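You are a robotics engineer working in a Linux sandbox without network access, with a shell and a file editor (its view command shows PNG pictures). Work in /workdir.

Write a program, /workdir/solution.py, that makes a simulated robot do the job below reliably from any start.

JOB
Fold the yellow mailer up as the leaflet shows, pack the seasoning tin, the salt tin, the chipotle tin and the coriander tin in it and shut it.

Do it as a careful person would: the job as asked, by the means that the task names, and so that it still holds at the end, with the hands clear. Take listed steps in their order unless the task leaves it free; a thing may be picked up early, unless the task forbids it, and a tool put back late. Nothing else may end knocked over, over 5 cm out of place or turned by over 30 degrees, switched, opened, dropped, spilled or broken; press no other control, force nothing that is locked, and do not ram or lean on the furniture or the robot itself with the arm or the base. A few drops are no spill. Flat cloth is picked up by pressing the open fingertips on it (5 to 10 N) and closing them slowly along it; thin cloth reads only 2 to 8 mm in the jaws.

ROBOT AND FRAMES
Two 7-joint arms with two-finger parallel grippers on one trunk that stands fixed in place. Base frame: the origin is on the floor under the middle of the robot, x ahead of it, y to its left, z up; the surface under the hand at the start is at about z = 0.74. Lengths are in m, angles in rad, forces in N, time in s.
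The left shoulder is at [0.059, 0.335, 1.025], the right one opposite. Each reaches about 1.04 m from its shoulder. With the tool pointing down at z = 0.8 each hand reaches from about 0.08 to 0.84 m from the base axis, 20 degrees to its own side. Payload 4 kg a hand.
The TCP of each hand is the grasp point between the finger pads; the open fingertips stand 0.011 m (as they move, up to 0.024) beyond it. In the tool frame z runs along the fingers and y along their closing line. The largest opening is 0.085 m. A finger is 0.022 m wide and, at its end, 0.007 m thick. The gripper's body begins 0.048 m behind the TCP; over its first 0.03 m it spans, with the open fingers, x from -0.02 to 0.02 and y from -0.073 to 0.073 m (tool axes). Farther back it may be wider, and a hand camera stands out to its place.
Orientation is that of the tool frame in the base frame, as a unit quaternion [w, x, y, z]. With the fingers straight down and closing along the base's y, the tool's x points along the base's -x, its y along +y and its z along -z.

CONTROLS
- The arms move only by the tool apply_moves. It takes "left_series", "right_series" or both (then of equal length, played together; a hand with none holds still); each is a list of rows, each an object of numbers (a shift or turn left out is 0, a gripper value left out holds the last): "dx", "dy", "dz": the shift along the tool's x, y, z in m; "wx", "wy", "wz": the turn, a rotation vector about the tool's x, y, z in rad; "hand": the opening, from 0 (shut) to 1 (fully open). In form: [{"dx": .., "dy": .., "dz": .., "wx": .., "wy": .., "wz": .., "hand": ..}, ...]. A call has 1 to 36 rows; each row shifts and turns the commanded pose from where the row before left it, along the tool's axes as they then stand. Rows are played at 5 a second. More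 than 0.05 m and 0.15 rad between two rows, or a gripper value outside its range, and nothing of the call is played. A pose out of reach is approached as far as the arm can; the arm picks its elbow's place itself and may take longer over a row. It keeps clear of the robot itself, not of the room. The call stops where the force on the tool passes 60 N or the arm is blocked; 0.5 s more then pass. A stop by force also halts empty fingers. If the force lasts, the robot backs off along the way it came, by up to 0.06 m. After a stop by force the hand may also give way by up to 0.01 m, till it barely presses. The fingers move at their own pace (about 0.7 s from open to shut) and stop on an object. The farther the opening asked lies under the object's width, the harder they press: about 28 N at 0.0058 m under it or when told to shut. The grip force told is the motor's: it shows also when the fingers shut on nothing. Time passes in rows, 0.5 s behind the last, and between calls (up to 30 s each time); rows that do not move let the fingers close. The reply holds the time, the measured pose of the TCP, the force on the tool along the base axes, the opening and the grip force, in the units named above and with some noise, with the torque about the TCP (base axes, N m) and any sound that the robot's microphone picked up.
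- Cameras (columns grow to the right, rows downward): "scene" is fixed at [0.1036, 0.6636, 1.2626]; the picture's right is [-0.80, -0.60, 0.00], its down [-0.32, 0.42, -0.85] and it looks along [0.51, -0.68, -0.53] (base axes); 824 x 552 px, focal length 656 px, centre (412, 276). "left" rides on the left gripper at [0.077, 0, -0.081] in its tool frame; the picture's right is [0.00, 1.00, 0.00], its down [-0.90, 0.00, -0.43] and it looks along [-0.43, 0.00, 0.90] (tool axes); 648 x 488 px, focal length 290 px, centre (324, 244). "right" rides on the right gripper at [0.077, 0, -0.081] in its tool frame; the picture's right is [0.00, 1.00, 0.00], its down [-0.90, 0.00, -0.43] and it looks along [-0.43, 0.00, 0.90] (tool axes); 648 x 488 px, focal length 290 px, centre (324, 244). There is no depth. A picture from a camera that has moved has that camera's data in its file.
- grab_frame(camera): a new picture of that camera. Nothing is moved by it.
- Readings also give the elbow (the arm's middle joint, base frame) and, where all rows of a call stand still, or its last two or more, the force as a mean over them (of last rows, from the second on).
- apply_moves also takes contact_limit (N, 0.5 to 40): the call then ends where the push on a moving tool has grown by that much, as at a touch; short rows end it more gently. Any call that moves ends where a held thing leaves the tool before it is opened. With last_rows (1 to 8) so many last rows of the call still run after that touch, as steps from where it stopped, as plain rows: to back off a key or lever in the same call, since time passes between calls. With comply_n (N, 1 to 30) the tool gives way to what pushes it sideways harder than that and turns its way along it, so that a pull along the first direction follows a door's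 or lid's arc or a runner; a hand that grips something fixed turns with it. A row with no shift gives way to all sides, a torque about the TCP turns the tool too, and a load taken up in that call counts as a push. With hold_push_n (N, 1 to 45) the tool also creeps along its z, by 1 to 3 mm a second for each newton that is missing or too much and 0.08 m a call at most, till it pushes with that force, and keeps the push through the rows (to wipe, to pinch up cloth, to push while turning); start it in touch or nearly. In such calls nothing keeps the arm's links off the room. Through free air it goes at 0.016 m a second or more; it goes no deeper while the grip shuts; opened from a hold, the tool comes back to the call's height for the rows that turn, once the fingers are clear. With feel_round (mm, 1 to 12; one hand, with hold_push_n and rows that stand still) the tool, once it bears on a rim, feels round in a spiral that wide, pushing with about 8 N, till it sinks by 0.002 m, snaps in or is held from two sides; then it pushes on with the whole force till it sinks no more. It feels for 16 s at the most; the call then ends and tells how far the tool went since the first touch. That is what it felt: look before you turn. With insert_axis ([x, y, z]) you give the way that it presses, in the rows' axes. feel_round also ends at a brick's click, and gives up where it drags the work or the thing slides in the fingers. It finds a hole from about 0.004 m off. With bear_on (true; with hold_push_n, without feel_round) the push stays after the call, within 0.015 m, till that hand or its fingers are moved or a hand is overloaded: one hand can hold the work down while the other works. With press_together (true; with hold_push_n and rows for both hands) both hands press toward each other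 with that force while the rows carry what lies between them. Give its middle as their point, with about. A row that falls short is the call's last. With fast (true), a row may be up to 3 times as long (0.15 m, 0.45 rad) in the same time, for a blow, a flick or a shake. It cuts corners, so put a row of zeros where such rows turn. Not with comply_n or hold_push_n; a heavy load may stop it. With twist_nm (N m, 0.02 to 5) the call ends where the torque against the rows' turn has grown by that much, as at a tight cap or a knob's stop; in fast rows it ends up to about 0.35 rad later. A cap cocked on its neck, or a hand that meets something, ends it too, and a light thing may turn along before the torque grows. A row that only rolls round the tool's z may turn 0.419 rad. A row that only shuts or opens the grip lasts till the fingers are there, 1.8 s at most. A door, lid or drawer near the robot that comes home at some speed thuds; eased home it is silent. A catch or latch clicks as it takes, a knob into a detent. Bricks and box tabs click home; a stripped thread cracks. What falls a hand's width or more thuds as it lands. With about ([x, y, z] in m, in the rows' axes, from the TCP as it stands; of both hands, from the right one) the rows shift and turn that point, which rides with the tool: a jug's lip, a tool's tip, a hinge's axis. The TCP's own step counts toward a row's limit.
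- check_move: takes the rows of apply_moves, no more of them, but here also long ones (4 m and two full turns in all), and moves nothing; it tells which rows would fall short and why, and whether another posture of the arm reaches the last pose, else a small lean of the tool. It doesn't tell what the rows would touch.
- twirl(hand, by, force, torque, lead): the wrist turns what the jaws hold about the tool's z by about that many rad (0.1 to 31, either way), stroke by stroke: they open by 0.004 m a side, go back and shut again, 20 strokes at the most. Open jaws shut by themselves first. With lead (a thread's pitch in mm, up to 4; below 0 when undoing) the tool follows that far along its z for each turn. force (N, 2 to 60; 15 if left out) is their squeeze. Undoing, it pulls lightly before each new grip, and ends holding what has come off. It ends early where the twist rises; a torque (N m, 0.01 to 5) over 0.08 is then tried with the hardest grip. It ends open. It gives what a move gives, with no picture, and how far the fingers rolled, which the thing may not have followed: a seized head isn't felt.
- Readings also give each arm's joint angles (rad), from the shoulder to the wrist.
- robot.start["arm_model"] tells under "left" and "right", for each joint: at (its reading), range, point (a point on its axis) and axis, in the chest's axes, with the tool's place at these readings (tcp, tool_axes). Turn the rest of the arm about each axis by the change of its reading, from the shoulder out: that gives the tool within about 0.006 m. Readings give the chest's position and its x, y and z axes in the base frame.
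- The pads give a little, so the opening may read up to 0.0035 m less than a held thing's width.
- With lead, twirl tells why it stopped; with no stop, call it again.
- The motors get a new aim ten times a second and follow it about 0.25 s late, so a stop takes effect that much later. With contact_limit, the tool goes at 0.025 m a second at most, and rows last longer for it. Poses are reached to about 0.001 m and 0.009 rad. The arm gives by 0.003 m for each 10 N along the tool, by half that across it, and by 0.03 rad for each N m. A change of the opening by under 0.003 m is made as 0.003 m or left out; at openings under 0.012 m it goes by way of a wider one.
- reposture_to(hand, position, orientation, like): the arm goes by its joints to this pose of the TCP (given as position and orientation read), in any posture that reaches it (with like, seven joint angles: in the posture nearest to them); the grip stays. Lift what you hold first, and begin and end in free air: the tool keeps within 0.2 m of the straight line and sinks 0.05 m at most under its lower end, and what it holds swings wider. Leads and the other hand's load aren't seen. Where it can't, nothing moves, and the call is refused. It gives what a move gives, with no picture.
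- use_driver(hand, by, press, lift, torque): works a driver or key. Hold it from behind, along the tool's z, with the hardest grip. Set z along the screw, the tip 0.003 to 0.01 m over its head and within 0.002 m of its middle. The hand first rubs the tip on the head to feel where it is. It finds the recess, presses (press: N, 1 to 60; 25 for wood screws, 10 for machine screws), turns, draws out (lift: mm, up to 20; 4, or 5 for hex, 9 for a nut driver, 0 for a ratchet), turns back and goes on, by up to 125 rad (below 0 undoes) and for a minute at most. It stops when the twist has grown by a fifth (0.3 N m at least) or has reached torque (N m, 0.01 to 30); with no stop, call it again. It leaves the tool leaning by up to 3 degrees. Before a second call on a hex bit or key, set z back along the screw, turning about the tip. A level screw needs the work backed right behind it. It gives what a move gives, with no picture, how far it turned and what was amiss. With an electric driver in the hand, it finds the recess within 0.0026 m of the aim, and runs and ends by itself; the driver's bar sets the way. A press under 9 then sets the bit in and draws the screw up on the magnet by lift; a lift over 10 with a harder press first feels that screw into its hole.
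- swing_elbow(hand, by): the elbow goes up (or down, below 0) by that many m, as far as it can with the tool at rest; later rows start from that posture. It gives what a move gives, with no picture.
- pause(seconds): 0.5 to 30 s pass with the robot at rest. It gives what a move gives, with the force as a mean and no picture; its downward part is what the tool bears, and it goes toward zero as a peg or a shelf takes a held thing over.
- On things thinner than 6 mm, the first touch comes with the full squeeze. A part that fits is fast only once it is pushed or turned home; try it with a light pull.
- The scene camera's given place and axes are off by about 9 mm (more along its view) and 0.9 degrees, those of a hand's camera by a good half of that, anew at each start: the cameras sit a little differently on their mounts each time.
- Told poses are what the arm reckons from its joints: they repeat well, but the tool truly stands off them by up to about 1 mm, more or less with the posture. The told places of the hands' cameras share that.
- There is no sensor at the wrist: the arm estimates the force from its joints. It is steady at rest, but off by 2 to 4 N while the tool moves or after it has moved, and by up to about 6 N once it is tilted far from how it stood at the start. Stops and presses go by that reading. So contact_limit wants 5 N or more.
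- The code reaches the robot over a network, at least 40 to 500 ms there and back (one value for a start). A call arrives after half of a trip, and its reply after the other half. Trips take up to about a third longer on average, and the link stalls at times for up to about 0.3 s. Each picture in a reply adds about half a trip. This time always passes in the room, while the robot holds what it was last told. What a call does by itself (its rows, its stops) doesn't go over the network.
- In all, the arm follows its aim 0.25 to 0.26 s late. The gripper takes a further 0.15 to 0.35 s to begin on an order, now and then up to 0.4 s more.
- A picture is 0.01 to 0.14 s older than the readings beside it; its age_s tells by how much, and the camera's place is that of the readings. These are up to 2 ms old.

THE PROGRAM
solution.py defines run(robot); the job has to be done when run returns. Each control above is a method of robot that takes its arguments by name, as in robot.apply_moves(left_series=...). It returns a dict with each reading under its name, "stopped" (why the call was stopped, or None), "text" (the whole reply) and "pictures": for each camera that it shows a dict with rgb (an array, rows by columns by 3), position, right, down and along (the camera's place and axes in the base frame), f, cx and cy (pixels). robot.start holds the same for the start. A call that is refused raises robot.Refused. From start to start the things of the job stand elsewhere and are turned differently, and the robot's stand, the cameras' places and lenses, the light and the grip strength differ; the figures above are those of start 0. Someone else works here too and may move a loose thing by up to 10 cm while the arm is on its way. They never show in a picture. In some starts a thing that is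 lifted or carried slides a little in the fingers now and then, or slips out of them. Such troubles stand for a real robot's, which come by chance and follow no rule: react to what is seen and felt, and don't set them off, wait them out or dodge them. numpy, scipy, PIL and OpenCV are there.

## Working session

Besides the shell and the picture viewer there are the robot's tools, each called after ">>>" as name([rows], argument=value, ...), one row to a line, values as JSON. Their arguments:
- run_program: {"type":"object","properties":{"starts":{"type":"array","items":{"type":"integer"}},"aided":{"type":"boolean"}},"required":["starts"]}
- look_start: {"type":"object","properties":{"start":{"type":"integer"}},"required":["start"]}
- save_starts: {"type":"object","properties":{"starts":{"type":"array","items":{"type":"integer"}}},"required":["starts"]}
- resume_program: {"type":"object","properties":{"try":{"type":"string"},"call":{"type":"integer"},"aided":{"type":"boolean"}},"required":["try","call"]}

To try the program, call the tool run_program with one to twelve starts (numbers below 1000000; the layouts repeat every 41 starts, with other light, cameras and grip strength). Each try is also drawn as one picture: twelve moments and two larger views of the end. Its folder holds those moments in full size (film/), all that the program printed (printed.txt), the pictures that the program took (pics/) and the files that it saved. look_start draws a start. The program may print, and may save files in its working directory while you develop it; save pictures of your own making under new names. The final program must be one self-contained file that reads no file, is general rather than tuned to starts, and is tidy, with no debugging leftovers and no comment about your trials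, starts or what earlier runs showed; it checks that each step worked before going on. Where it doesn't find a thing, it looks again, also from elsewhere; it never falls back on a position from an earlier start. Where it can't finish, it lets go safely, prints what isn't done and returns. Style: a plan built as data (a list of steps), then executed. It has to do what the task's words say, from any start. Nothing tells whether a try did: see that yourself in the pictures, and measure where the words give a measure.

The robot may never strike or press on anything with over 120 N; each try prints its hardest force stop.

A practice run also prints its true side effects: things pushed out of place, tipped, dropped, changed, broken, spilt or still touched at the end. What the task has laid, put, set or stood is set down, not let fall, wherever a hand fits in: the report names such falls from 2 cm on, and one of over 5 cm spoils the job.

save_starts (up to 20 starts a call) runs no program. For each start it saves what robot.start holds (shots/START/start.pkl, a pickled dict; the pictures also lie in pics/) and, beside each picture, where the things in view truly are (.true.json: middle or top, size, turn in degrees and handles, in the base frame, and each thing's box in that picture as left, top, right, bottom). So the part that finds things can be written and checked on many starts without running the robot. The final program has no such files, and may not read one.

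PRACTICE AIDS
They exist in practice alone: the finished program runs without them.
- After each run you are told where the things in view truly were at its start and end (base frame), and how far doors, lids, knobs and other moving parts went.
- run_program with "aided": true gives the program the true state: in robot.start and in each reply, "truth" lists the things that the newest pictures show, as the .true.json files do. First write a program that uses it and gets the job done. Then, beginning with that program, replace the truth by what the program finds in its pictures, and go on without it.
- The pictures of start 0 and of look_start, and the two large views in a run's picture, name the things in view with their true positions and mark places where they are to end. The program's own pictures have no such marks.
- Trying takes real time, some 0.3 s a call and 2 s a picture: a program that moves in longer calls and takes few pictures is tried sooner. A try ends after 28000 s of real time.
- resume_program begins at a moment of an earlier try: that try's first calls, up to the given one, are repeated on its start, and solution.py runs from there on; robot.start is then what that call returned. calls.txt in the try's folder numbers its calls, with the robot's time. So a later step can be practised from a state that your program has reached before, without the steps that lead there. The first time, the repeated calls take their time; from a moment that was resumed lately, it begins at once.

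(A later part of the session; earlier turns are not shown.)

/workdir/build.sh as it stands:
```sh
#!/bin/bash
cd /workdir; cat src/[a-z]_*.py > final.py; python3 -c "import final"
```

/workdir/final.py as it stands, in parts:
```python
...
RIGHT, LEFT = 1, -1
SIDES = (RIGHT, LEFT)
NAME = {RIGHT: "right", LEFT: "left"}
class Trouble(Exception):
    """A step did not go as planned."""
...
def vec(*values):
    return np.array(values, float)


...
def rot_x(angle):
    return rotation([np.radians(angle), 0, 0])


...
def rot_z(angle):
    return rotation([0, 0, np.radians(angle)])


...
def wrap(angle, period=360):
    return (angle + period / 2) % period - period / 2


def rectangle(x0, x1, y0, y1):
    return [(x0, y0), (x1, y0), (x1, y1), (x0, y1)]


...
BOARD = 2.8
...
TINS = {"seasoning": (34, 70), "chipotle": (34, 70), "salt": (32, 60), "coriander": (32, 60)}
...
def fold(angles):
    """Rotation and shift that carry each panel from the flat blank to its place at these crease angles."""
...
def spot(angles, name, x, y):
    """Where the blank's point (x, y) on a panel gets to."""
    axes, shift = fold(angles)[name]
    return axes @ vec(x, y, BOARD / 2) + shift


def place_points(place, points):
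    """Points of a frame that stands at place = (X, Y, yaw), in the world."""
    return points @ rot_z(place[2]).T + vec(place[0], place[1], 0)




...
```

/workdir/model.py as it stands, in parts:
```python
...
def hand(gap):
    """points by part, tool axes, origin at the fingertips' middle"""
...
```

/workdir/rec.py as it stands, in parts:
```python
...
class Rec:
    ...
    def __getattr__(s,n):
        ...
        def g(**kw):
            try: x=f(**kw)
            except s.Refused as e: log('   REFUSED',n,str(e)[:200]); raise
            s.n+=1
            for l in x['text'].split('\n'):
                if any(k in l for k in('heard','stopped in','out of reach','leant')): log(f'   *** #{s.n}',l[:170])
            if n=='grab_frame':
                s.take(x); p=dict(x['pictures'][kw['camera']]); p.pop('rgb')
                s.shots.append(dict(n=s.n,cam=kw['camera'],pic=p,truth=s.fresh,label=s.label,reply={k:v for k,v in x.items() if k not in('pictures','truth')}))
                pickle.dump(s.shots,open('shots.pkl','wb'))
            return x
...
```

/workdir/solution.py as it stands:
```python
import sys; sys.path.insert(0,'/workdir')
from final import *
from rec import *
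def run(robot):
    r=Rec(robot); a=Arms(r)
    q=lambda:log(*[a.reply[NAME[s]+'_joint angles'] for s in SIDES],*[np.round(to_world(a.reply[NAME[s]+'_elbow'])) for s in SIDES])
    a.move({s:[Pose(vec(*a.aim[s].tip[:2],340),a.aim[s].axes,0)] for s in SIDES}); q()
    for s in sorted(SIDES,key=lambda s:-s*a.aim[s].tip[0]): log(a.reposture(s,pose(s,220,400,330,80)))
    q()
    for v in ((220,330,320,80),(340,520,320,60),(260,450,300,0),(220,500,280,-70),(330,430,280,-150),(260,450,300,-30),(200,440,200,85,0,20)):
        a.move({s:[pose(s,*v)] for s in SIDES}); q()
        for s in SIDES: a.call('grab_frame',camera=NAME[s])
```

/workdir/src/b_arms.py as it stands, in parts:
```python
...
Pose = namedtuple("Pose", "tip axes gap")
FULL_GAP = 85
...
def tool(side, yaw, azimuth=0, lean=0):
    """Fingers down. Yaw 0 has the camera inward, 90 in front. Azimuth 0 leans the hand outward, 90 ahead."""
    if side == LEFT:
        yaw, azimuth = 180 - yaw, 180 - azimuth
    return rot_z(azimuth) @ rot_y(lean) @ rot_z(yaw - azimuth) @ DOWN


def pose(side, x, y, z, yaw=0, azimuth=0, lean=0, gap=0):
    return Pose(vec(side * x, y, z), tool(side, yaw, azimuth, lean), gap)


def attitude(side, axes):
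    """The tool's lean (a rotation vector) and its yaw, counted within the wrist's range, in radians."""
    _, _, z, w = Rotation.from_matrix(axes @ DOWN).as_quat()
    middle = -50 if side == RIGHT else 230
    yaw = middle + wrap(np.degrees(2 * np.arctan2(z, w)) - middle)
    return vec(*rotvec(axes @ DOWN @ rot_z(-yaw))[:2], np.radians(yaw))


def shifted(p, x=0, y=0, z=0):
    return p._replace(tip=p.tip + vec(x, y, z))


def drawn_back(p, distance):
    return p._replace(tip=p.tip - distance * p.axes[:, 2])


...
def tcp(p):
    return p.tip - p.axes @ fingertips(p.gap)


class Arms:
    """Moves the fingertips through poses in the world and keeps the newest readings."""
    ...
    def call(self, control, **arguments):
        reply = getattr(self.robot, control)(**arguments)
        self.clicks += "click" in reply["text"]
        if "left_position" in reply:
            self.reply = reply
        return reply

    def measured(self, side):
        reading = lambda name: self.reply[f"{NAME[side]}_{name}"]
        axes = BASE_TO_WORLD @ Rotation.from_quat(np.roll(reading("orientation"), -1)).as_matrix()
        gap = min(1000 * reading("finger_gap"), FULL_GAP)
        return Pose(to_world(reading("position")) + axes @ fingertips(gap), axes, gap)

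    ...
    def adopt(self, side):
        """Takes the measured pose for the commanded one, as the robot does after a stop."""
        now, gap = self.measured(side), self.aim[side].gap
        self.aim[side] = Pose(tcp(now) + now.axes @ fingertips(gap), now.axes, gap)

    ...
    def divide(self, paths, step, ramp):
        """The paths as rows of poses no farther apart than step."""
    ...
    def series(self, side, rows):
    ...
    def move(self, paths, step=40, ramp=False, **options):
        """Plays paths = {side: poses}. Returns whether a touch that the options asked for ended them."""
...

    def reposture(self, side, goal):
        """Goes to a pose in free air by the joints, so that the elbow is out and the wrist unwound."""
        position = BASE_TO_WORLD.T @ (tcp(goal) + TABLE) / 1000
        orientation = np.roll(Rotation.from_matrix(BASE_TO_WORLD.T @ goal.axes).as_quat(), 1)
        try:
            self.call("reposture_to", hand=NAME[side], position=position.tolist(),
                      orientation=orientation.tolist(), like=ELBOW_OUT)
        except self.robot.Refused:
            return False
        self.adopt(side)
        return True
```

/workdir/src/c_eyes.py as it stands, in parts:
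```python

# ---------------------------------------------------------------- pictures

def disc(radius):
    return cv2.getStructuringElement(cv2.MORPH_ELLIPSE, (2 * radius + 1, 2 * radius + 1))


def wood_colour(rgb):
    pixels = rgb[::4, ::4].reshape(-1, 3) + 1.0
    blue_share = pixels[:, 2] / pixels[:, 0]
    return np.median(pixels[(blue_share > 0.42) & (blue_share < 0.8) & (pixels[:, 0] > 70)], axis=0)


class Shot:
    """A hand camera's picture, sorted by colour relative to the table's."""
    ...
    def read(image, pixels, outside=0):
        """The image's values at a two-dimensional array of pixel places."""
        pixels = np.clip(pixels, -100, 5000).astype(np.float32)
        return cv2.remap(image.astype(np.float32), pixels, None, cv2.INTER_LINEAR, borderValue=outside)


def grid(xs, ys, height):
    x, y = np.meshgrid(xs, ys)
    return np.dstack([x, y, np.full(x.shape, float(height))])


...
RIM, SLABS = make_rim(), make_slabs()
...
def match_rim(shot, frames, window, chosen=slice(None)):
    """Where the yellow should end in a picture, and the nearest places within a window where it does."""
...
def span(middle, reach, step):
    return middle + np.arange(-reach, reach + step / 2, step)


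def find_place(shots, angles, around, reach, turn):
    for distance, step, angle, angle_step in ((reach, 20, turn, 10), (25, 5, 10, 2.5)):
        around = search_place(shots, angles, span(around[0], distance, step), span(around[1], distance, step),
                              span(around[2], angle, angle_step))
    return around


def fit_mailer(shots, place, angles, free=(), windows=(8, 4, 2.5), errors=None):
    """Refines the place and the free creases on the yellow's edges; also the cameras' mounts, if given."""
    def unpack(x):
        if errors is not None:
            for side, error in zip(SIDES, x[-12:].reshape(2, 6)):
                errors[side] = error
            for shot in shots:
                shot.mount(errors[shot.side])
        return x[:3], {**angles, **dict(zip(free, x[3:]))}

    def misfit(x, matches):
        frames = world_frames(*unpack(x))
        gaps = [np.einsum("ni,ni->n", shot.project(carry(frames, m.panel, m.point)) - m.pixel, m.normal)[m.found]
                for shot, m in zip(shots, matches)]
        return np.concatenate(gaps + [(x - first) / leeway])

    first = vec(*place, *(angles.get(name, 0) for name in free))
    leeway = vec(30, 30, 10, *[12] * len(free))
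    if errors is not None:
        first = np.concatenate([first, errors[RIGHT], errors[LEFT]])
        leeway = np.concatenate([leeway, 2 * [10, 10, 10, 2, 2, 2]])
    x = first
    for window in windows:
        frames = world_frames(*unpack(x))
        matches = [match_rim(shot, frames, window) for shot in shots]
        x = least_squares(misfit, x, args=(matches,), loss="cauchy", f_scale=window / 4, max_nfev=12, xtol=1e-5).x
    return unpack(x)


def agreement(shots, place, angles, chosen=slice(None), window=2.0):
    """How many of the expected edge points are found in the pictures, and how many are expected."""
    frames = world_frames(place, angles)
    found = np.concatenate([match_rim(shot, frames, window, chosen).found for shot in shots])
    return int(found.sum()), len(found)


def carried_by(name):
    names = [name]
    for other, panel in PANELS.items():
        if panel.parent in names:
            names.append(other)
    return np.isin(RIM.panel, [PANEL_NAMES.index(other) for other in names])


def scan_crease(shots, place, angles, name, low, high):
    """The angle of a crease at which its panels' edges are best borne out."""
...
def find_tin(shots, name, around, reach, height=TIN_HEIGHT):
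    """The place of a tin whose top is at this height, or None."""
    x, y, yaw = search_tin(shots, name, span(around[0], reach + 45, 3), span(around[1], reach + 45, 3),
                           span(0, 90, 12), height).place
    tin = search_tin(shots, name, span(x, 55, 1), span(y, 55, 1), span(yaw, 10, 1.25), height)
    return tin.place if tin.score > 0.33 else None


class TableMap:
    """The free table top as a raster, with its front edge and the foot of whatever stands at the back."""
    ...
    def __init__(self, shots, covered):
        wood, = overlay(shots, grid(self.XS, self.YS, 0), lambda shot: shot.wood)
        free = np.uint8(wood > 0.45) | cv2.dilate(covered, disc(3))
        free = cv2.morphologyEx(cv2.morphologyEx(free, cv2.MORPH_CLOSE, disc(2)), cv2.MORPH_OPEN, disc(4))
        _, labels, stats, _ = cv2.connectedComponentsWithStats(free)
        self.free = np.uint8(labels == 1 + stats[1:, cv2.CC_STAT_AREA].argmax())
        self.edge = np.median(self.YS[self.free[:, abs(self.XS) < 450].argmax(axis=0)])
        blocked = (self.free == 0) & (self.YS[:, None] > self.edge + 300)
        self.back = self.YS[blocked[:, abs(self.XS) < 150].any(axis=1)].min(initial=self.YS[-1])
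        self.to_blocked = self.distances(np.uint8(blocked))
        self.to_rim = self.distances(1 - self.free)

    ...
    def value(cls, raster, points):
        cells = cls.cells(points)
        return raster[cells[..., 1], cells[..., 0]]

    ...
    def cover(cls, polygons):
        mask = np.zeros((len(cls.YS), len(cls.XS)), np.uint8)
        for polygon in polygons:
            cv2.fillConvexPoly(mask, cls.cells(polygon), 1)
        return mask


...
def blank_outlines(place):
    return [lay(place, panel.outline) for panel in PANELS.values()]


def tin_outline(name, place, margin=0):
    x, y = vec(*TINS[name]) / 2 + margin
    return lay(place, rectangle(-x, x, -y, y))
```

View /workdir/pics/m.png

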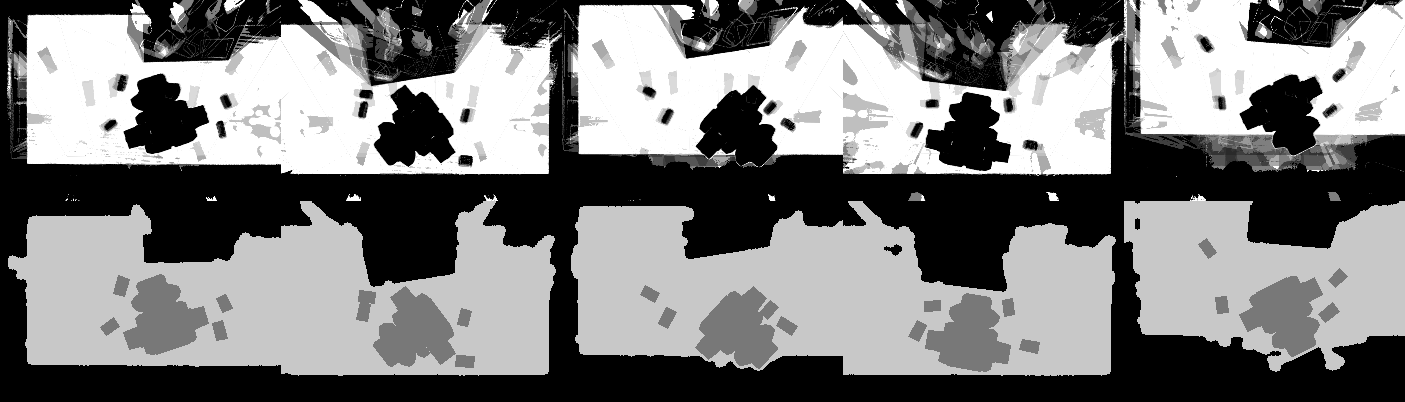

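```bash
cd /workdir && python3 - <<'E'
p='src/c_eyes.py'; s=open(p).read()
s=s.replace('''        free = np.uint8(wood > 0.45) | cv2.dilate(covered, disc(3))
''','''        covered = cv2.dilate(covered, disc(3))
        bare = (covered == 0) & (abs(self.XS) < 500)
        rows = (wood ** 2 * bare).sum(axis=1) / bare.sum(axis=1)
        self.edge = self.YS[1 + (rows[3:90] - rows[:87]).argmax()]
        free = np.uint8((wood > 0.45) | (covered > 0)) * np.uint8(self.YS[:, None] > self.edge)
''')
s=s.replace('''        self.edge = np.median(self.YS[self.free[:, abs(self.XS) < 450].argmax(axis=0)])
''','')
s=s.replace('''def wood_colour(rgb):
    pixels = rgb[::4, ::4].reshape(-1, 3) + 1.0
    blue_share = pixels[:, 2] / pixels[:, 0]
    return np.median(pixels[(blue_share > 0.42) & (blue_share < 0.8) & (pixels[:, 0] > 70)], axis=0)
''','''def wood_colour(pictures):
    """The table's colour in one camera: the commonest one that is warm but not yellow."""
    pixels = np.vstack([picture["rgb"][::4, ::4].reshape(-1, 3) for picture in pictures]) + 1.0
    shares = pixels / pixels[:, :1]
    warm = (shares[:, 2] > 0.42) & (shares[:, 2] < 0.82) & (pixels[:, 0] > 70)
    return np.median(shares[warm], axis=0) * np.median(pixels[warm, 0])
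''')
open(p,'w').write(s)
p='src/b_arms.py'; s=open(p).read()
s=s.replace('''    def reposture(''','''    def reaches(self, side, poses):
        rows = self.divide({side: poses}, 100, False)
        rows = rows[::-1][::1 + len(rows) // 36][::-1]
        return "short" not in self.call("check_move", **{f"{NAME[side]}_series": self.series(side, rows)})["text"]

    def reposture(''')
open(p,'w').write(s)
E
cat > src/d_job.py <<'E'


# ---------------------------------------------------------------- what is known, and moves in the mailer's frame

def rest_pose(side):
    return pose(side, 200, -20, 190, 78, 0, 18)


def touch(angles, name, x, y, axes, off=0):
    """The pose in which the shut fingertips touch a panel's outer face at the blank's point (x, y)."""
    normal = -fold(angles)[name][0][:, 2]
    across, along = abs(axes.T @ normal)[:2]
    stand_off = BOARD / 2 + 9 * across + 4.5 * along + 2 * np.hypot(across, along) + off
    return Pose(spot(angles, name, x, y) + normal * stand_off, axes, 0)


class Job:
    def __init__(self, robot):
        self.arms = Arms(robot)
        self.wood = {}
        self.mount_errors = {side: np.zeros(6) for side in SIDES}
        self.table = None
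        self.place = None
        self.angles = {}
        self.locked = set()
        self.tins = {}
        self.packed = set()

    def angle(self, name):
        return self.angles.get(name, 0)

    def picture(self, side):
        return self.arms.call("grab_frame", camera=NAME[side])["pictures"][NAME[side]]

    def shots(self, sides=SIDES):
        return [Shot(self.picture(side), side, self.wood[side], self.mount_errors[side]) for side in sides]

    def look(self, scans=(), sides=SIDES):
        """Measures the mailer anew; scans = {crease: (low, high)} are searched over their whole range.
        Returns how far the mailer had moved."""
        shots, scans = self.shots(sides), dict(scans)
        known = ~np.any([carried_by(name) for name in scans] + [RIM.panel < 0], axis=0)

        def share(place):
            found, expected = agreement(shots, place, self.angles, known, 3.0)
            return found / (expected + 10)

        place = fit_mailer(shots, self.place, self.angles, chosen=known)[0]
        if share(place) < 0.55:
            elsewhere = find_place(shots, self.angles, self.place, 120, 40)
            place = max(place, fit_mailer(shots, elsewhere, self.angles, chosen=known)[0], key=share)
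        if share(place) < 0.3:
            raise Trouble("the mailer is not seen as it should be")
        angles = dict(self.angles)
        for name, (low, high) in scans.items():
            angles[name] = scan_crease(shots, place, angles, name, low, high)
        before = self.place
        self.place, self.angles = fit_mailer(shots, place, angles, [n for n in angles if n not in self.locked], (5, 3, 2))
        return np.linalg.norm(self.place[:2] - before[:2]) + 2 * abs(wrap(self.place[2] - before[2]))

    def in_mailer(self, p):
        turn = rot_z(-self.place[2])
        return Pose(turn @ (p.tip - vec(*self.place[:2], 0)), turn @ p.axes, p.gap)

    def in_world(self, p):
        return Pose(place_points(self.place, p.tip), rot_z(self.place[2]) @ p.axes, p.gap)

    def aim(self, side):
        return self.in_mailer(self.arms.aim[side])

    def together(self, paths, step=40, **options):
        return self.arms.move({side: [self.in_world(p) for p in poses] for side, poses in paths.items()}, step, **options)

    def go(self, side, poses, step=40, **options):
        return self.together({side: poses}, step, **options)

    def lift(self, side, height, step=40):
        self.go(side, [shifted(self.aim(side), z=height)], step)

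    def draw_back(self, side, distance):
        self.go(side, [drawn_back(self.aim(side), distance)])

    def set_gap(self, side, gap):
        self.go(side, [self.aim(side)._replace(gap=gap)] * 3)

    def rest(self, *sides):
        self.together({side: [rest_pose(side)] for side in sides or SIDES})

    def hold(self, side, p, depth, approach=()):
        """Presses the fingertips on flat board at the pose's x and y, where a last look shows it to be."""
        height = BOARD + 11 * abs(p.axes[2, 0]) + (p.gap / 2 + 6.5) * abs(p.axes[2, 1])
        p = p._replace(tip=vec(*p.tip[:2], height))
        self.go(side, [*approach] or [shifted(p, z=95)])
        if self.look(sides=[-side]) > 25:
            raise Trouble("the mailer has been moved")
        self.go(side, [shifted(p, z=6)], 20)
        self.go(side, [shifted(p, z=-depth)], 8)
        if abs(self.in_mailer(self.arms.measured(side)).tip[2] - height) > 8:
            raise Trouble("the holding fingers did not land on the board")

    def get_clear(self):
        """Lets go and takes both hands up and aside."""
        for side in SIDES:
            self.arms.adopt(side)
            p = self.arms.aim[side]
            if p.tip[2] < 200:
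                p = drawn_back(p, 70)
                self.arms.move({side: [p, shifted(p, z=max(0, 200 - p.tip[2]))]}, 15)
        for side in sorted(SIDES, key=lambda side: -side * self.arms.aim[side].tip[0]):
            goal = self.in_world(rest_pose(side))
            self.arms.move({side: [self.arms.aim[side]._replace(tip=goal.tip + vec(0, 0, 60))]})
            self.arms.reposture(side, shifted(goal, z=60))
        self.rest()
E
cat > src/e_prepare.py <<'E'


# ---------------------------------------------------------------- looking round

SURVEY_VIEWS = [(220, 330, 320, 80), (340, 520, 320, 60), (260, 450, 300, 0), (220, 500, 280, -70), (200, 440, 200, 78, 0, 18)]
SPARE_VIEWS = [(330, 430, 280, -150), (420, 360, 320, 20), (200, 580, 320, 60)]


def search_table(job, shots, names):
    """Looks for these tins all over the table and notes the ones that are found."""
    for name in names:
        place = find_tin(shots, name, (0, 500), (600, 380))
        if place is not None:
            job.tins[name] = place


def survey(job):
    """Finds the blank, the tins and the free table, and calibrates the cameras on the blank's outline."""
    arms = job.arms
    arms.move({side: [Pose(vec(*arms.aim[side].tip[:2], 340), arms.aim[side].axes, 0)] for side in SIDES})
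    for side in sorted(SIDES, key=lambda side: -side * arms.aim[side].tip[0]):
        arms.reposture(side, pose(side, 220, 400, 330, 80))
    pictures = {side: [] for side in SIDES}
    for views in (SURVEY_VIEWS, SPARE_VIEWS):
        for view in views:
            arms.move({side: [pose(side, *view)] for side in SIDES})
            for side in SIDES:
                pictures[side].append(job.picture(side))
        job.wood = {side: wood_colour(pictures[side]) for side in SIDES}
        shots = [Shot(picture, side, job.wood[side], job.mount_errors[side]) for side in SIDES for picture in pictures[side]]
        place = find_place(shots[::2] + shots[5:6], {}, (0, 470, 0), 320, 180)
        place = fit_mailer(shots, place, {}, windows=(14, 8, 4, 2.5, 2.5), errors=job.mount_errors)[0]
        search_table(job, shots, TINS)
        found, expected = agreement(shots, place, {})
        if found > 0.7 * expected and len(job.tins) == len(TINS):
            job.place = place
            covered = blank_outlines(place) + [tin_outline(name, at, 10) for name, at in job.tins.items()]
            job.table = TableMap(shots, TableMap.cover(covered))
            return
    raise Trouble("the blank or a tin is not in sight")


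# ---------------------------------------------------------------- handling the tins

Grasp = namedtuple("Grasp", "side pose width room")
WORK_Y = 455
HUB = vec(0, 40, 0)
BLANK_RADIUS = 232
PACKING_LEAN = 5


def work_place(job, depth_needed):
    """Where the mailer is worked on, when it takes up so much of the table behind its floor's middle."""
    return vec(0, min(max(WORK_Y, job.table.edge + 135), job.table.back - depth_needed), 0)


def ready_pose(job, side):
    return pose(side, 270, work_place(job, 150)[1], 190, 60)


def within_reach(side, p):
    return 275 < np.linalg.norm(tcp(p) - 310 * p.axes[:, 2] - vec(side * 335, 59, 285)) < 700


def gap_to_tin(points, name, place):
    local = abs((points - vec(*place[:2], 0)) @ rot_z(place[2]))[:, :2] - vec(*TINS[name]) / 2
    return (np.linalg.norm(np.maximum(local, 0), axis=1) + np.minimum(local.max(axis=1), 0)).min()


def grasps(job, name, for_packing=False):
    """Ways to take a tin, the best first. Only some of them leave it fit to go into the mailer."""
    place = job.tins[name]
    side = RIGHT if place[0] > 0 else LEFT
    options = []
    for quarter in (0, 2) if for_packing else range(4):
        width = TINS[name][quarter % 2]
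        opening = min(width + 16, FULL_GAP - 2)
        for lean in (PACKING_LEAN,) if for_packing else (0, -12, 12, -22, 22):
            turn = rot_z(place[2] + 90 * quarter)
            p = Pose(vec(*place[:2], 4 + 0.1 * abs(lean)) + turn @ vec(0, -lean / 6, 0),
                     turn @ rot_x(lean) @ tool(RIGHT, 90), opening)
            yaw = np.degrees(attitude(side, p.axes)[2])
            if not (-150 < (yaw if side == RIGHT else 180 - yaw) < 60 and within_reach(side, p)):
                continue
            fingers = p.tip + vec(*[(x, s * (opening / 2 + y), 0) for x in (-11, 0, 11) for y in (0, 10) for s in SIDES]) @ p.axes.T
            body = p.tip + vec((100, 0, -120), (-55, 0, -120), (0, 75, -90), (0, -75, -90), (0, 0, -300)) @ p.axes.T
            room = min(8, (TableMap.value(job.table.to_blocked, body) + 0.2 * body[:, 2]).min() / 4 - 4,
                       *(gap_to_tin(fingers, other, at) for other, at in job.tins.items() if other != name))
            options.append((room - 0.1 * abs(lean) - 2 * (quarter % 2), Grasp(side, p, width, room)))
    return [grasp for _, grasp in sorted(options, key=lambda option: -option[0]) if grasp.room > 2 or not for_packing]


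def relocate_tin(job, name):
    """Looks for a lost tin from the places of the survey."""
    job.tins.pop(name, None)
    shots = []
    for view in SURVEY_VIEWS[::-1] + SPARE_VIEWS:
        job.arms.move({side: [pose(side, *view)] for side in SIDES})
        shots += job.shots()
        search_table(job, shots[-4:], [name])
        if name in job.tins:
            return job.rest()
    raise Trouble(f"the {name} tin is not in sight")


def holding(job, grasp):
    return job.arms.measured(grasp.side).gap > grasp.width - 5.5


def pick_up(job, name, for_packing):
    """Takes a tin off the table, looking at it on the way down. Returns the grasp, or None if it has moved."""
    arms, options = job.arms, grasps(job, name, for_packing)
    if not options:
        raise Trouble(f"the {name} tin is out of reach")
    side = options[0].side
    ready = ready_pose(job, side)
    way = lambda g: [g.pose._replace(tip=ready.tip), shifted(g.pose, z=110), g.pose]
    grasp = next((option for option in options if arms.reaches(side, way(option))), options[0])
    arms.move({side: way(grasp)[:2]})
    for height, reach in ((40, 120), (0, 40)):
        before, seen = job.tins[name], find_tin(job.shots([side]), name, job.tins[name], (reach, reach))
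        if seen is None:
            del job.tins[name]
        else:
            job.tins[name] = seen
        if seen is None or np.linalg.norm(seen[:2] - before[:2]) > 12 or abs(wrap(seen[2] - before[2], 180)) > 12:
            arms.move({side: [shifted(grasp.pose, z=130), ready]})
            return None
        turn = rot_z(wrap(seen[2] - before[2], 180))
        tip = turn @ (grasp.pose.tip - vec(*before[:2], 0)) + vec(*seen[:2], 0)
        grasp = grasp._replace(pose=Pose(tip, turn @ grasp.pose.axes, grasp.pose.gap))
        arms.move({side: [shifted(grasp.pose, z=height)]}, 12 if height == 0 else 30)
    if arms.measured(side).tip[2] > grasp.pose.tip[2] + 5:
        raise Trouble(f"a finger has landed on the {name} tin")
    grasp = grasp._replace(pose=grasp.pose._replace(gap=grasp.width - 8))
    arms.move({side: [grasp.pose]})
    arms.move({side: [shifted(grasp.pose, z=30)]}, 15)
    if not holding(job, grasp):
        raise Trouble(f"the {name} tin is not in the hand")
    return grasp


def take(job, name, for_packing):
    """Picks a tin up wherever it now lies. Returns None if it must first be put somewhere handier."""
    for _ in range(4):
        if name not in job.tins:
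            relocate_tin(job, name)
        if for_packing and not grasps(job, name, True):
            return None
        grasp = pick_up(job, name, for_packing)
        if grasp:
            return grasp
    raise Trouble(f"the {name} tin does not stay in its place")


def set_down(job, grasp, p):
    """Lowers the held tin until it stands, lets go and lifts the hand."""
    arms, side = job.arms, grasp.side
    arms.move({side: [shifted(p, z=14)]}, 25)
    held = holding(job, grasp)
    if held:
        arms.move({side: [shifted(p, z=-2)]}, 3, contact_limit=6)
    opened = arms.aim[side]._replace(gap=grasp.width + 6)
    arms.move({side: [opened] * 3})
    arms.move({side: [shifted(opened, z=25), shifted(opened, z=95)]}, 20)
    return held


def turning_hub(job):
    """Where the middle of the flat blank lies while it is turned."""
    return vec(0, min(work_place(job, 280)[1] + HUB[1], job.table.back - BLANK_RADIUS - 15), 0)


def distance_to_work(job):
    """For each cell of the table, how far it is from where the mailer and the hands have yet to go."""
    outlines = [rectangle(-255, 255, 0, 1100)]
    if not job.angles:
        shift = turning_hub(job) - place_points(job.place, HUB)
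        for share in np.linspace(0, 1, 12):
            outlines += blank_outlines(job.place + share * shift)
    return TableMap.distances(TableMap.cover(outlines))


def tins_in_the_way(job):
    distances = distance_to_work(job)
    return [name for name in TINS if name not in job.packed and (
        name not in job.tins or TableMap.value(distances, tin_outline(name, job.tins[name])).min() < 12)]


def free_spot(job, name, side):
    table = job.table
    cells = grid(table.XS, table.YS, 0)[..., :2]
    cost = np.linalg.norm(cells - (side * 330, work_place(job, 150)[1]), axis=2)
    margins = [distance_to_work(job) - 62, table.to_rim - 60, table.to_blocked - 110, cells[..., 1] - 380]
    margins += [np.linalg.norm(cells - at[:2], axis=2) - 100 for other, at in job.tins.items() if other != name]
    cost += 20 * sum(np.maximum(-margin, 0) for margin in margins) + 1e4 * (side * cells[..., 0] < 0)
    return cells.reshape(-1, 2)[cost.argmin()]


def put_aside(job, name):
    grasp = take(job, name, False)
    side, goal = grasp.side, free_spot(job, name, grasp.side)
    p = shifted(grasp.pose, *(goal - job.tins[name][:2]))
    job.arms.move({side: [shifted(p, z=30)]}, 25)
    set_down(job, grasp, p)
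    del job.tins[name]
    seen = find_tin(job.shots([side]), name, goal, (60, 60))
    job.arms.move({side: [ready_pose(job, side)]})
    if seen is None:
        raise Trouble(f"the {name} tin was lost on the way")
    job.tins[name] = seen


def clear_work_place(job):
    """Moves the tins that are in the way aside, those with the most room for the fingers first."""
    def room(name):
        return max([grasp.room for grasp in grasps(job, name)], default=-99) if name in job.tins else 99
    for _ in range(2 * len(TINS)):
        names = tins_in_the_way(job)
        if names:
            put_aside(job, max(names, key=room))


# ---------------------------------------------------------------- sliding the blank

def slide(job, hub, goal, turn, spread):
    """Drags the mailer under two fingers, so that its point hub gets to goal while it turns."""
    def finger(side, share, height):
        middle = start + share * (goal - start)
        return Pose(middle + rot_z(turn * (share - 0.5)) @ vec(side * spread, 0, height), tool(side, 80, 0, 18), 0)

    start = place_points(job.place, hub)
    job.arms.move({side: [finger(side, 0, 110)] for side in SIDES})
    if job.look() > 25:
        return
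    job.arms.move({side: [finger(side, 0, 12)] for side in SIDES}, 30)
    job.arms.move({side: [finger(side, 0, -5)] for side in SIDES}, 8)
    job.arms.move({side: [finger(side, share, -5) for share in np.linspace(0, 1, 7)[1:]] for side in SIDES}, 12)
    job.arms.move({side: [finger(side, 1, 12), shifted(finger(side, 1, 170), x=side * 60)] for side in SIDES}, 25)
    job.place = vec(*(goal - rot_z(job.place[2] + turn) @ hub)[:2], wrap(job.place[2] + turn))
    job.look()


def lies_at(job, goal, leeway=1):
    off = abs(job.place - goal)
    return off[0] < 15 * leeway and off[1] < 8 * leeway and abs(wrap(job.place[2])) < 3 * leeway


def square_up(job):
    """Brings the flat blank in front of the robot, with the lid away from it."""
    goal = work_place(job, 280)
    job.arms.move({side: [ready_pose(job, side)] for side in SIDES})
    job.look()
    for _ in range(12):
        turn = wrap(-job.place[2])
        if lies_at(job, goal) or tins_in_the_way(job):
            break
        if abs(turn) < 10:
            slide(job, HUB, goal + HUB, turn, 90)
        elif np.linalg.norm(turning_hub(job) - place_points(job.place, HUB)) > 40:
            slide(job, HUB, turning_hub(job), 0, 90)
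        else:
            slide(job, HUB, turning_hub(job), np.clip(turn, -65, 65), 90)


def bring_back(job):
    """Slides the half-made mailer by its flat side walls to where the hands have the most room."""
    goal = work_place(job, 150)
    for _ in range(3):
        if not lies_at(job, goal, 2):
            slide(job, np.zeros(3), goal, wrap(-job.place[2]), 135)
    job.rest()
E
python3 - <<'E'
p='/workdir/src/c_eyes.py'; s=open(p).read()
s=s.replace("def fit_mailer(shots, place, angles, free=(), windows=(8, 4, 2.5), errors=None):","def fit_mailer(shots, place, angles, free=(), windows=(10, 5, 2.5), chosen=slice(None), errors=None):")
s=s.replace("matches = [match_rim(shot, frames, window) for shot in shots]","matches = [match_rim(shot, frames, window, chosen) for shot in shots]")
s=s.replace("span(around[0], reach + 45, 3), span(around[1], reach + 45, 3)","span(around[0], reach[0] + 45, 3), span(around[1], reach[1] + 45, 3)")
s=s.replace("return tin.place if tin.score > 0.33 else None","return tin.place if tin.score > 0.45 else None")
open(p,'w').write(s)
E
./build.sh
```

```text
(no output)
```

```bash
cd /workdir && for r in 038 039 040 049; do echo "--- $r"; tail -n +3 runs/${r}_start0/solution.py; done; grep -v "^t=" runs/039_start0/log.txt | cut -c1-220 | sed 's/\[0.4[0-9]*, -\?0.0[0-9]*, 0.741\]//; s/wing[LR]=-\?[0-9]*//g' | tail -22; cut -c1-200 runs/040_start0/log.txt| sed 's/\[0.4[0-9]*, -\?0.0[0-9]*, 0.741\]//'
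```

```text
--- 038
def run(robot):
    k=K(robot); k.see('right','scene')
    t,R,g=k.at(-1); k.cmd['left']=k.conv((V(t[0],t[1],-16),R,0))[:2]
    roll3(k,1)
--- 039
def run(robot):
    k=K(robot); k.see('right','scene')
    grip_wall(k,1); print(k.last['text'], list(k.last))
    k.free(-1,120); k.mv(-1,[PARK(-1)]); k.see('left')
    side2(k,-1); roll3(k,-1)
--- 040
def run(robot):
    k=K(robot); k.see('right','scene'); s=-1
    t,R,g=k.at(1); k.cmd['right']=k.conv((V(t[0],t[1],18),R,3))[:2]; k.hand['right']=3/85; k.cmd['right']=k.conv((V(t[0],t[1],18),R,3))[:2]
    k.sync('left')
    for a in ((91,22,0,32),(91,9,0,30),(90,11,0,22),(90,15,0,12),(90,17,0,3),(90,17,0,3)):
        k.mv(s,[G2(s,*a)]*2,8,True,ramp=True); k.see(HN[s],msg=str(a))
    for z in (12,7,2,-3):
        k.mv(s,[(V(s*85,-10,z),G2(s,90,0,0,3)[1],3)],3,True); k.see(HN[s],msg=str(z))
    k.mv(s,[G2(s,96,12,0,22)]*3,8,True); k.see(HN[s],HN[-s],'scene',msg='open')
--- 049
def run(robot):
    k=K(robot); k.ang['back']=90; k.see('right','left','scene')
    lid(k,112,163)
    shut4(k)
right joints allow a turn about the tool's z of: [3.491, -3.491]
chest position: [-0.0007, -0.0001, 1.0249]
chest axes: [[1.0, 0.0, 0.0009], [0.0, 1.0, 0.0], [-0.0009, 0.0, 1.0]] ['stopped', 'text', 'time', 'left_position', 'left_orientation', 'left_force', 'left_moment', 'left_finger_gap', 'left_grasp_force', 'left_joint angl
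  []  -90.0  back=83 bearL=79 bearR=90 fearL=84 fearR=90 front=83 innerR=104 outerR=90 topR=76
  joints left [ 0.757  0.485  0.599  1.93   2.896 -0.833 -0.133] [-224.   -8.  110.]
  [lift]  -90.0  back=83 bearL=79 bearR=90 fearL=84 fearR=90 front=83 innerL=22 innerR=103 outerR=90 topL=13 topR=78
  [up] [0.451, 0.002, 0.742] -90.0  back=83 bearL=79 bearR=90 fearL=90 fearR=90 front=83 innerL=17 innerR=101 outerL=90 outerR=90 topL=11 topR=80
  [knee20]  -90.0  back=83 bearL=79 bearR=90 fearL=90 fearR=90 front=83 innerL=26 innerR=101 outerL=90 outerR=90 topL=32 topR=80
  [knee40]  -90.0  back=83 bearL=79 bearR=90 fearL=90 fearR=90 front=83 innerL=25 innerR=101 outerL=90 outerR=90 topL=50 topR=80
  [knee60]  -90.0  back=83 bearL=90 bearR=90 fearL=90 fearR=90 front=83 innerL=23 innerR=101 outerL=90 outerR=90 topL=72 topR=80
  [knee75]  -90.0  back=83 bearL=90 bearR=90 fearL=90 fearR=90 front=83 innerL=26 innerR=101 outerL=90 outerR=90 topL=99 topR=80
  [knee set]  -90.0  back=83 bearL=90 bearR=90 fearL=86 fearR=90 front=83 innerL=13 innerR=101 outerL=90 outerR=90 topL=64 topR=80
  [free]  -90.0  back=83 bearL=90 bearR=90 fearL=86 fearR=90 front=88 innerL=12 innerR=101 outerL=90 outerR=90 topL=58 topR=80
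  [upright] [0.451, 0.005, 0.742] -90.0  back=83 bearL=89 bearR=90 fearL=89 fearR=90 front=88 innerL=12 innerR=101 outerL=87 outerR=90 topL=58 topR=80
  [(90, 42, 45, 68)] [0.451, 0.005, 0.742] -90.0  back=83 bearL=89 bearR=90 fearL=89 fearR=90 front=88 innerL=12 innerR=101 outerL=88 outerR=90 topL=58 topR=80
  [(90, 42, 30, 56)] [0.45, 0.005, 0.742] -90.0  back=83 bearL=89 bearR=90 fearL=89 fearR=90 front=88 innerL=14 innerR=101 outerL=88 outerR=90 topL=70 topR=80
  [(90, 36, 18, 46)]  -90.0  back=83 bearL=89 bearR=90 fearL=89 fearR=90 front=88 innerL=17 innerR=101 outerL=89 outerR=90 topL=90 topR=80
  [(90, 26, 11, 33)]  -90.0  back=83 bearL=89 bearR=90 fearL=89 fearR=90 front=88 innerL=38 innerR=101 outerL=90 outerR=90 topL=99 topR=80
  [(90, 23, 6, 22)]  -90.0  back=83 bearL=89 bearR=90 fearL=89 fearR=90 front=88 innerL=61 innerR=100 outerL=90 outerR=90 topL=99 topR=80
  [(90, 22, 2, 14)]  -90.0  back=83 bearL=89 bearR=90 fearL=89 fearR=90 front=88 innerL=62 innerR=100 outerL=89 outerR=90 topL=98 topR=80
  [(90, 22, 0, 8)]  -90.0  back=83 bearL=89 bearR=90 fearL=89 fearR=90 front=88 innerL=63 innerR=100 outerL=89 outerR=90 topL=98 topR=80
  [open]  -90.0  back=83 bearL=89 bearR=90 fearL=89 fearR=90 front=88 innerL=67 innerR=100 outerL=89 outerR=90 topL=95 topR=80
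  []  -90.0  bearL=89 bearR=90 fearL=89 fearR=90 innerL=67 innerR=100 outerL=89 outerR=90 topL=95 topR=80
t=519  l (-78.0,-10.3,18.9) e(-2.8,-0.5,-3.1) F(1.6,-0.4,3.0) g32.4 
  [(91, 22, 0, 32)]  -90.0  bearL=89 bearR=90 fearL=89 fearR=90 front=89 innerL=60 innerR=100 outerL=89 outerR=90 topL=95 topR=80
t=522  l (-77.6,-10.0,8.0) e(-1.5,-0.2,-1.0) F(4.3,-0.2,7.8) g29.9 
  [(91, 9, 0, 30)]  -90.0  bearL=89 bearR=90 fearL=89 fearR=90 front=89 innerL=64 innerR=100 outerL=89 outerR=90 topL=97 topR=80
t=524  l (-80.0,-10.4,8.2) e(-1.0,-0.4,-2.9) F(7.2,-0.0,2.8) g23.7 
  [(90, 11, 0, 22)] [0.45, 0.008, 0.742] -90.0  bearL=89 bearR=90 fearL=89 fearR=90 front=89 innerL=78 innerR=100 outerL=89 outerR=90 topL=87 topR=80
t=526  l (-86.9,-10.7,10.3) e(0.0,0.0,0.0) F(3.1,0.9,2.8) g10.3 ['stopped in row 3 (left hand): the held thing left the tool; the commanded pose is now the measured one']
  [(90, 15, 0, 12)] [0.449, 0.009, 0.743] -90.0 1 bearL=89 bearR=90 fearL=90 fearR=90 front=89 innerL=100 innerR=100 outerL=90 outerR=90 topL=80 topR=80
t=529  l (-87.8,-10.0,16.0) e(0.8,-0.0,-0.8) F(5.8,2.3,2.4) g9.9 
  [(90, 17, 0, 3)] [0.449, 0.012, 0.746] -90.0 2 bearL=89 bearR=90 fearL=89 fearR=90 front=89 innerL=100 innerR=100 outerL=90 outerR=90 topL=81 topR=80
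t=531  l (-86.2,-10.1,15.9) e(2.4,-0.1,-0.9) F(7.9,2.4,1.9) g9.9 
  [(90, 17, 0, 3)] [0.449, 0.014, 0.746] -90.0 2 bearL=89 bearR=90 fearL=89 fearR=90 front=89 innerL=100 innerR=100 outerL=90 outerR=90 topL=81 topR=80
t=533  l (-82.7,-9.7,12.8) e(2.2,0.2,1.0) F(6.0,0.7,3.3) g9.7 
  [12] [0.45, 0.012, 0.744] -90.0 1 bearL=89 bearR=90 fearL=89 fearR=90 front=89 innerL=100 innerR=100 outerL=90 outerR=90 topL=81 topR=80
t=535  l (-83.0,-9.5,8.7) e(1.9,0.4,1.9) F(5.2,-0.5,5.5) g9.2 
  [7] [0.45, 0.01, 0.742] -90.0  bearL=89 bearR=90 fearL=89 fearR=90 front=89 innerL=99 innerR=100 outerL=90 outerR=90 topL=81 topR=80
t=537  l (-84.7,-9.5,8.6) e(0.1,0.5,6.8) F(1.2,-3.6,17.4) g9.2 
  [2]  -90.0  bearL=89 bearR=90 fearL=89 fearR=90 front=89 innerL=99 innerR=100 outerL=90 outerR=90 topL=81 topR=80
t=539  l (-84.8,-9.3,8.4) e(0.1,0.6,11.6) F(-0.6,-5.8,27.7) g9.2 
  [-3] [0.45, 0.01, 0.742] -90.0  bearL=89 bearR=90 fearL=89 fearR=90 front=89 innerL=98 innerR=100 outerL=90 outerR=90 topL=82 topR=80
t=541  l (-84.8,-9.4,12.6) e(0.2,0.6,0.6) F(1.3,1.8,1.9) g22.3 
  [open] [0.45, 0.009, 0.742] -90.0  bearL=89 bearR=90 fearL=89 fearR=90 front=89 innerL=96 innerR=100 outerL=90 outerR=90 topL=83 topR=80
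```

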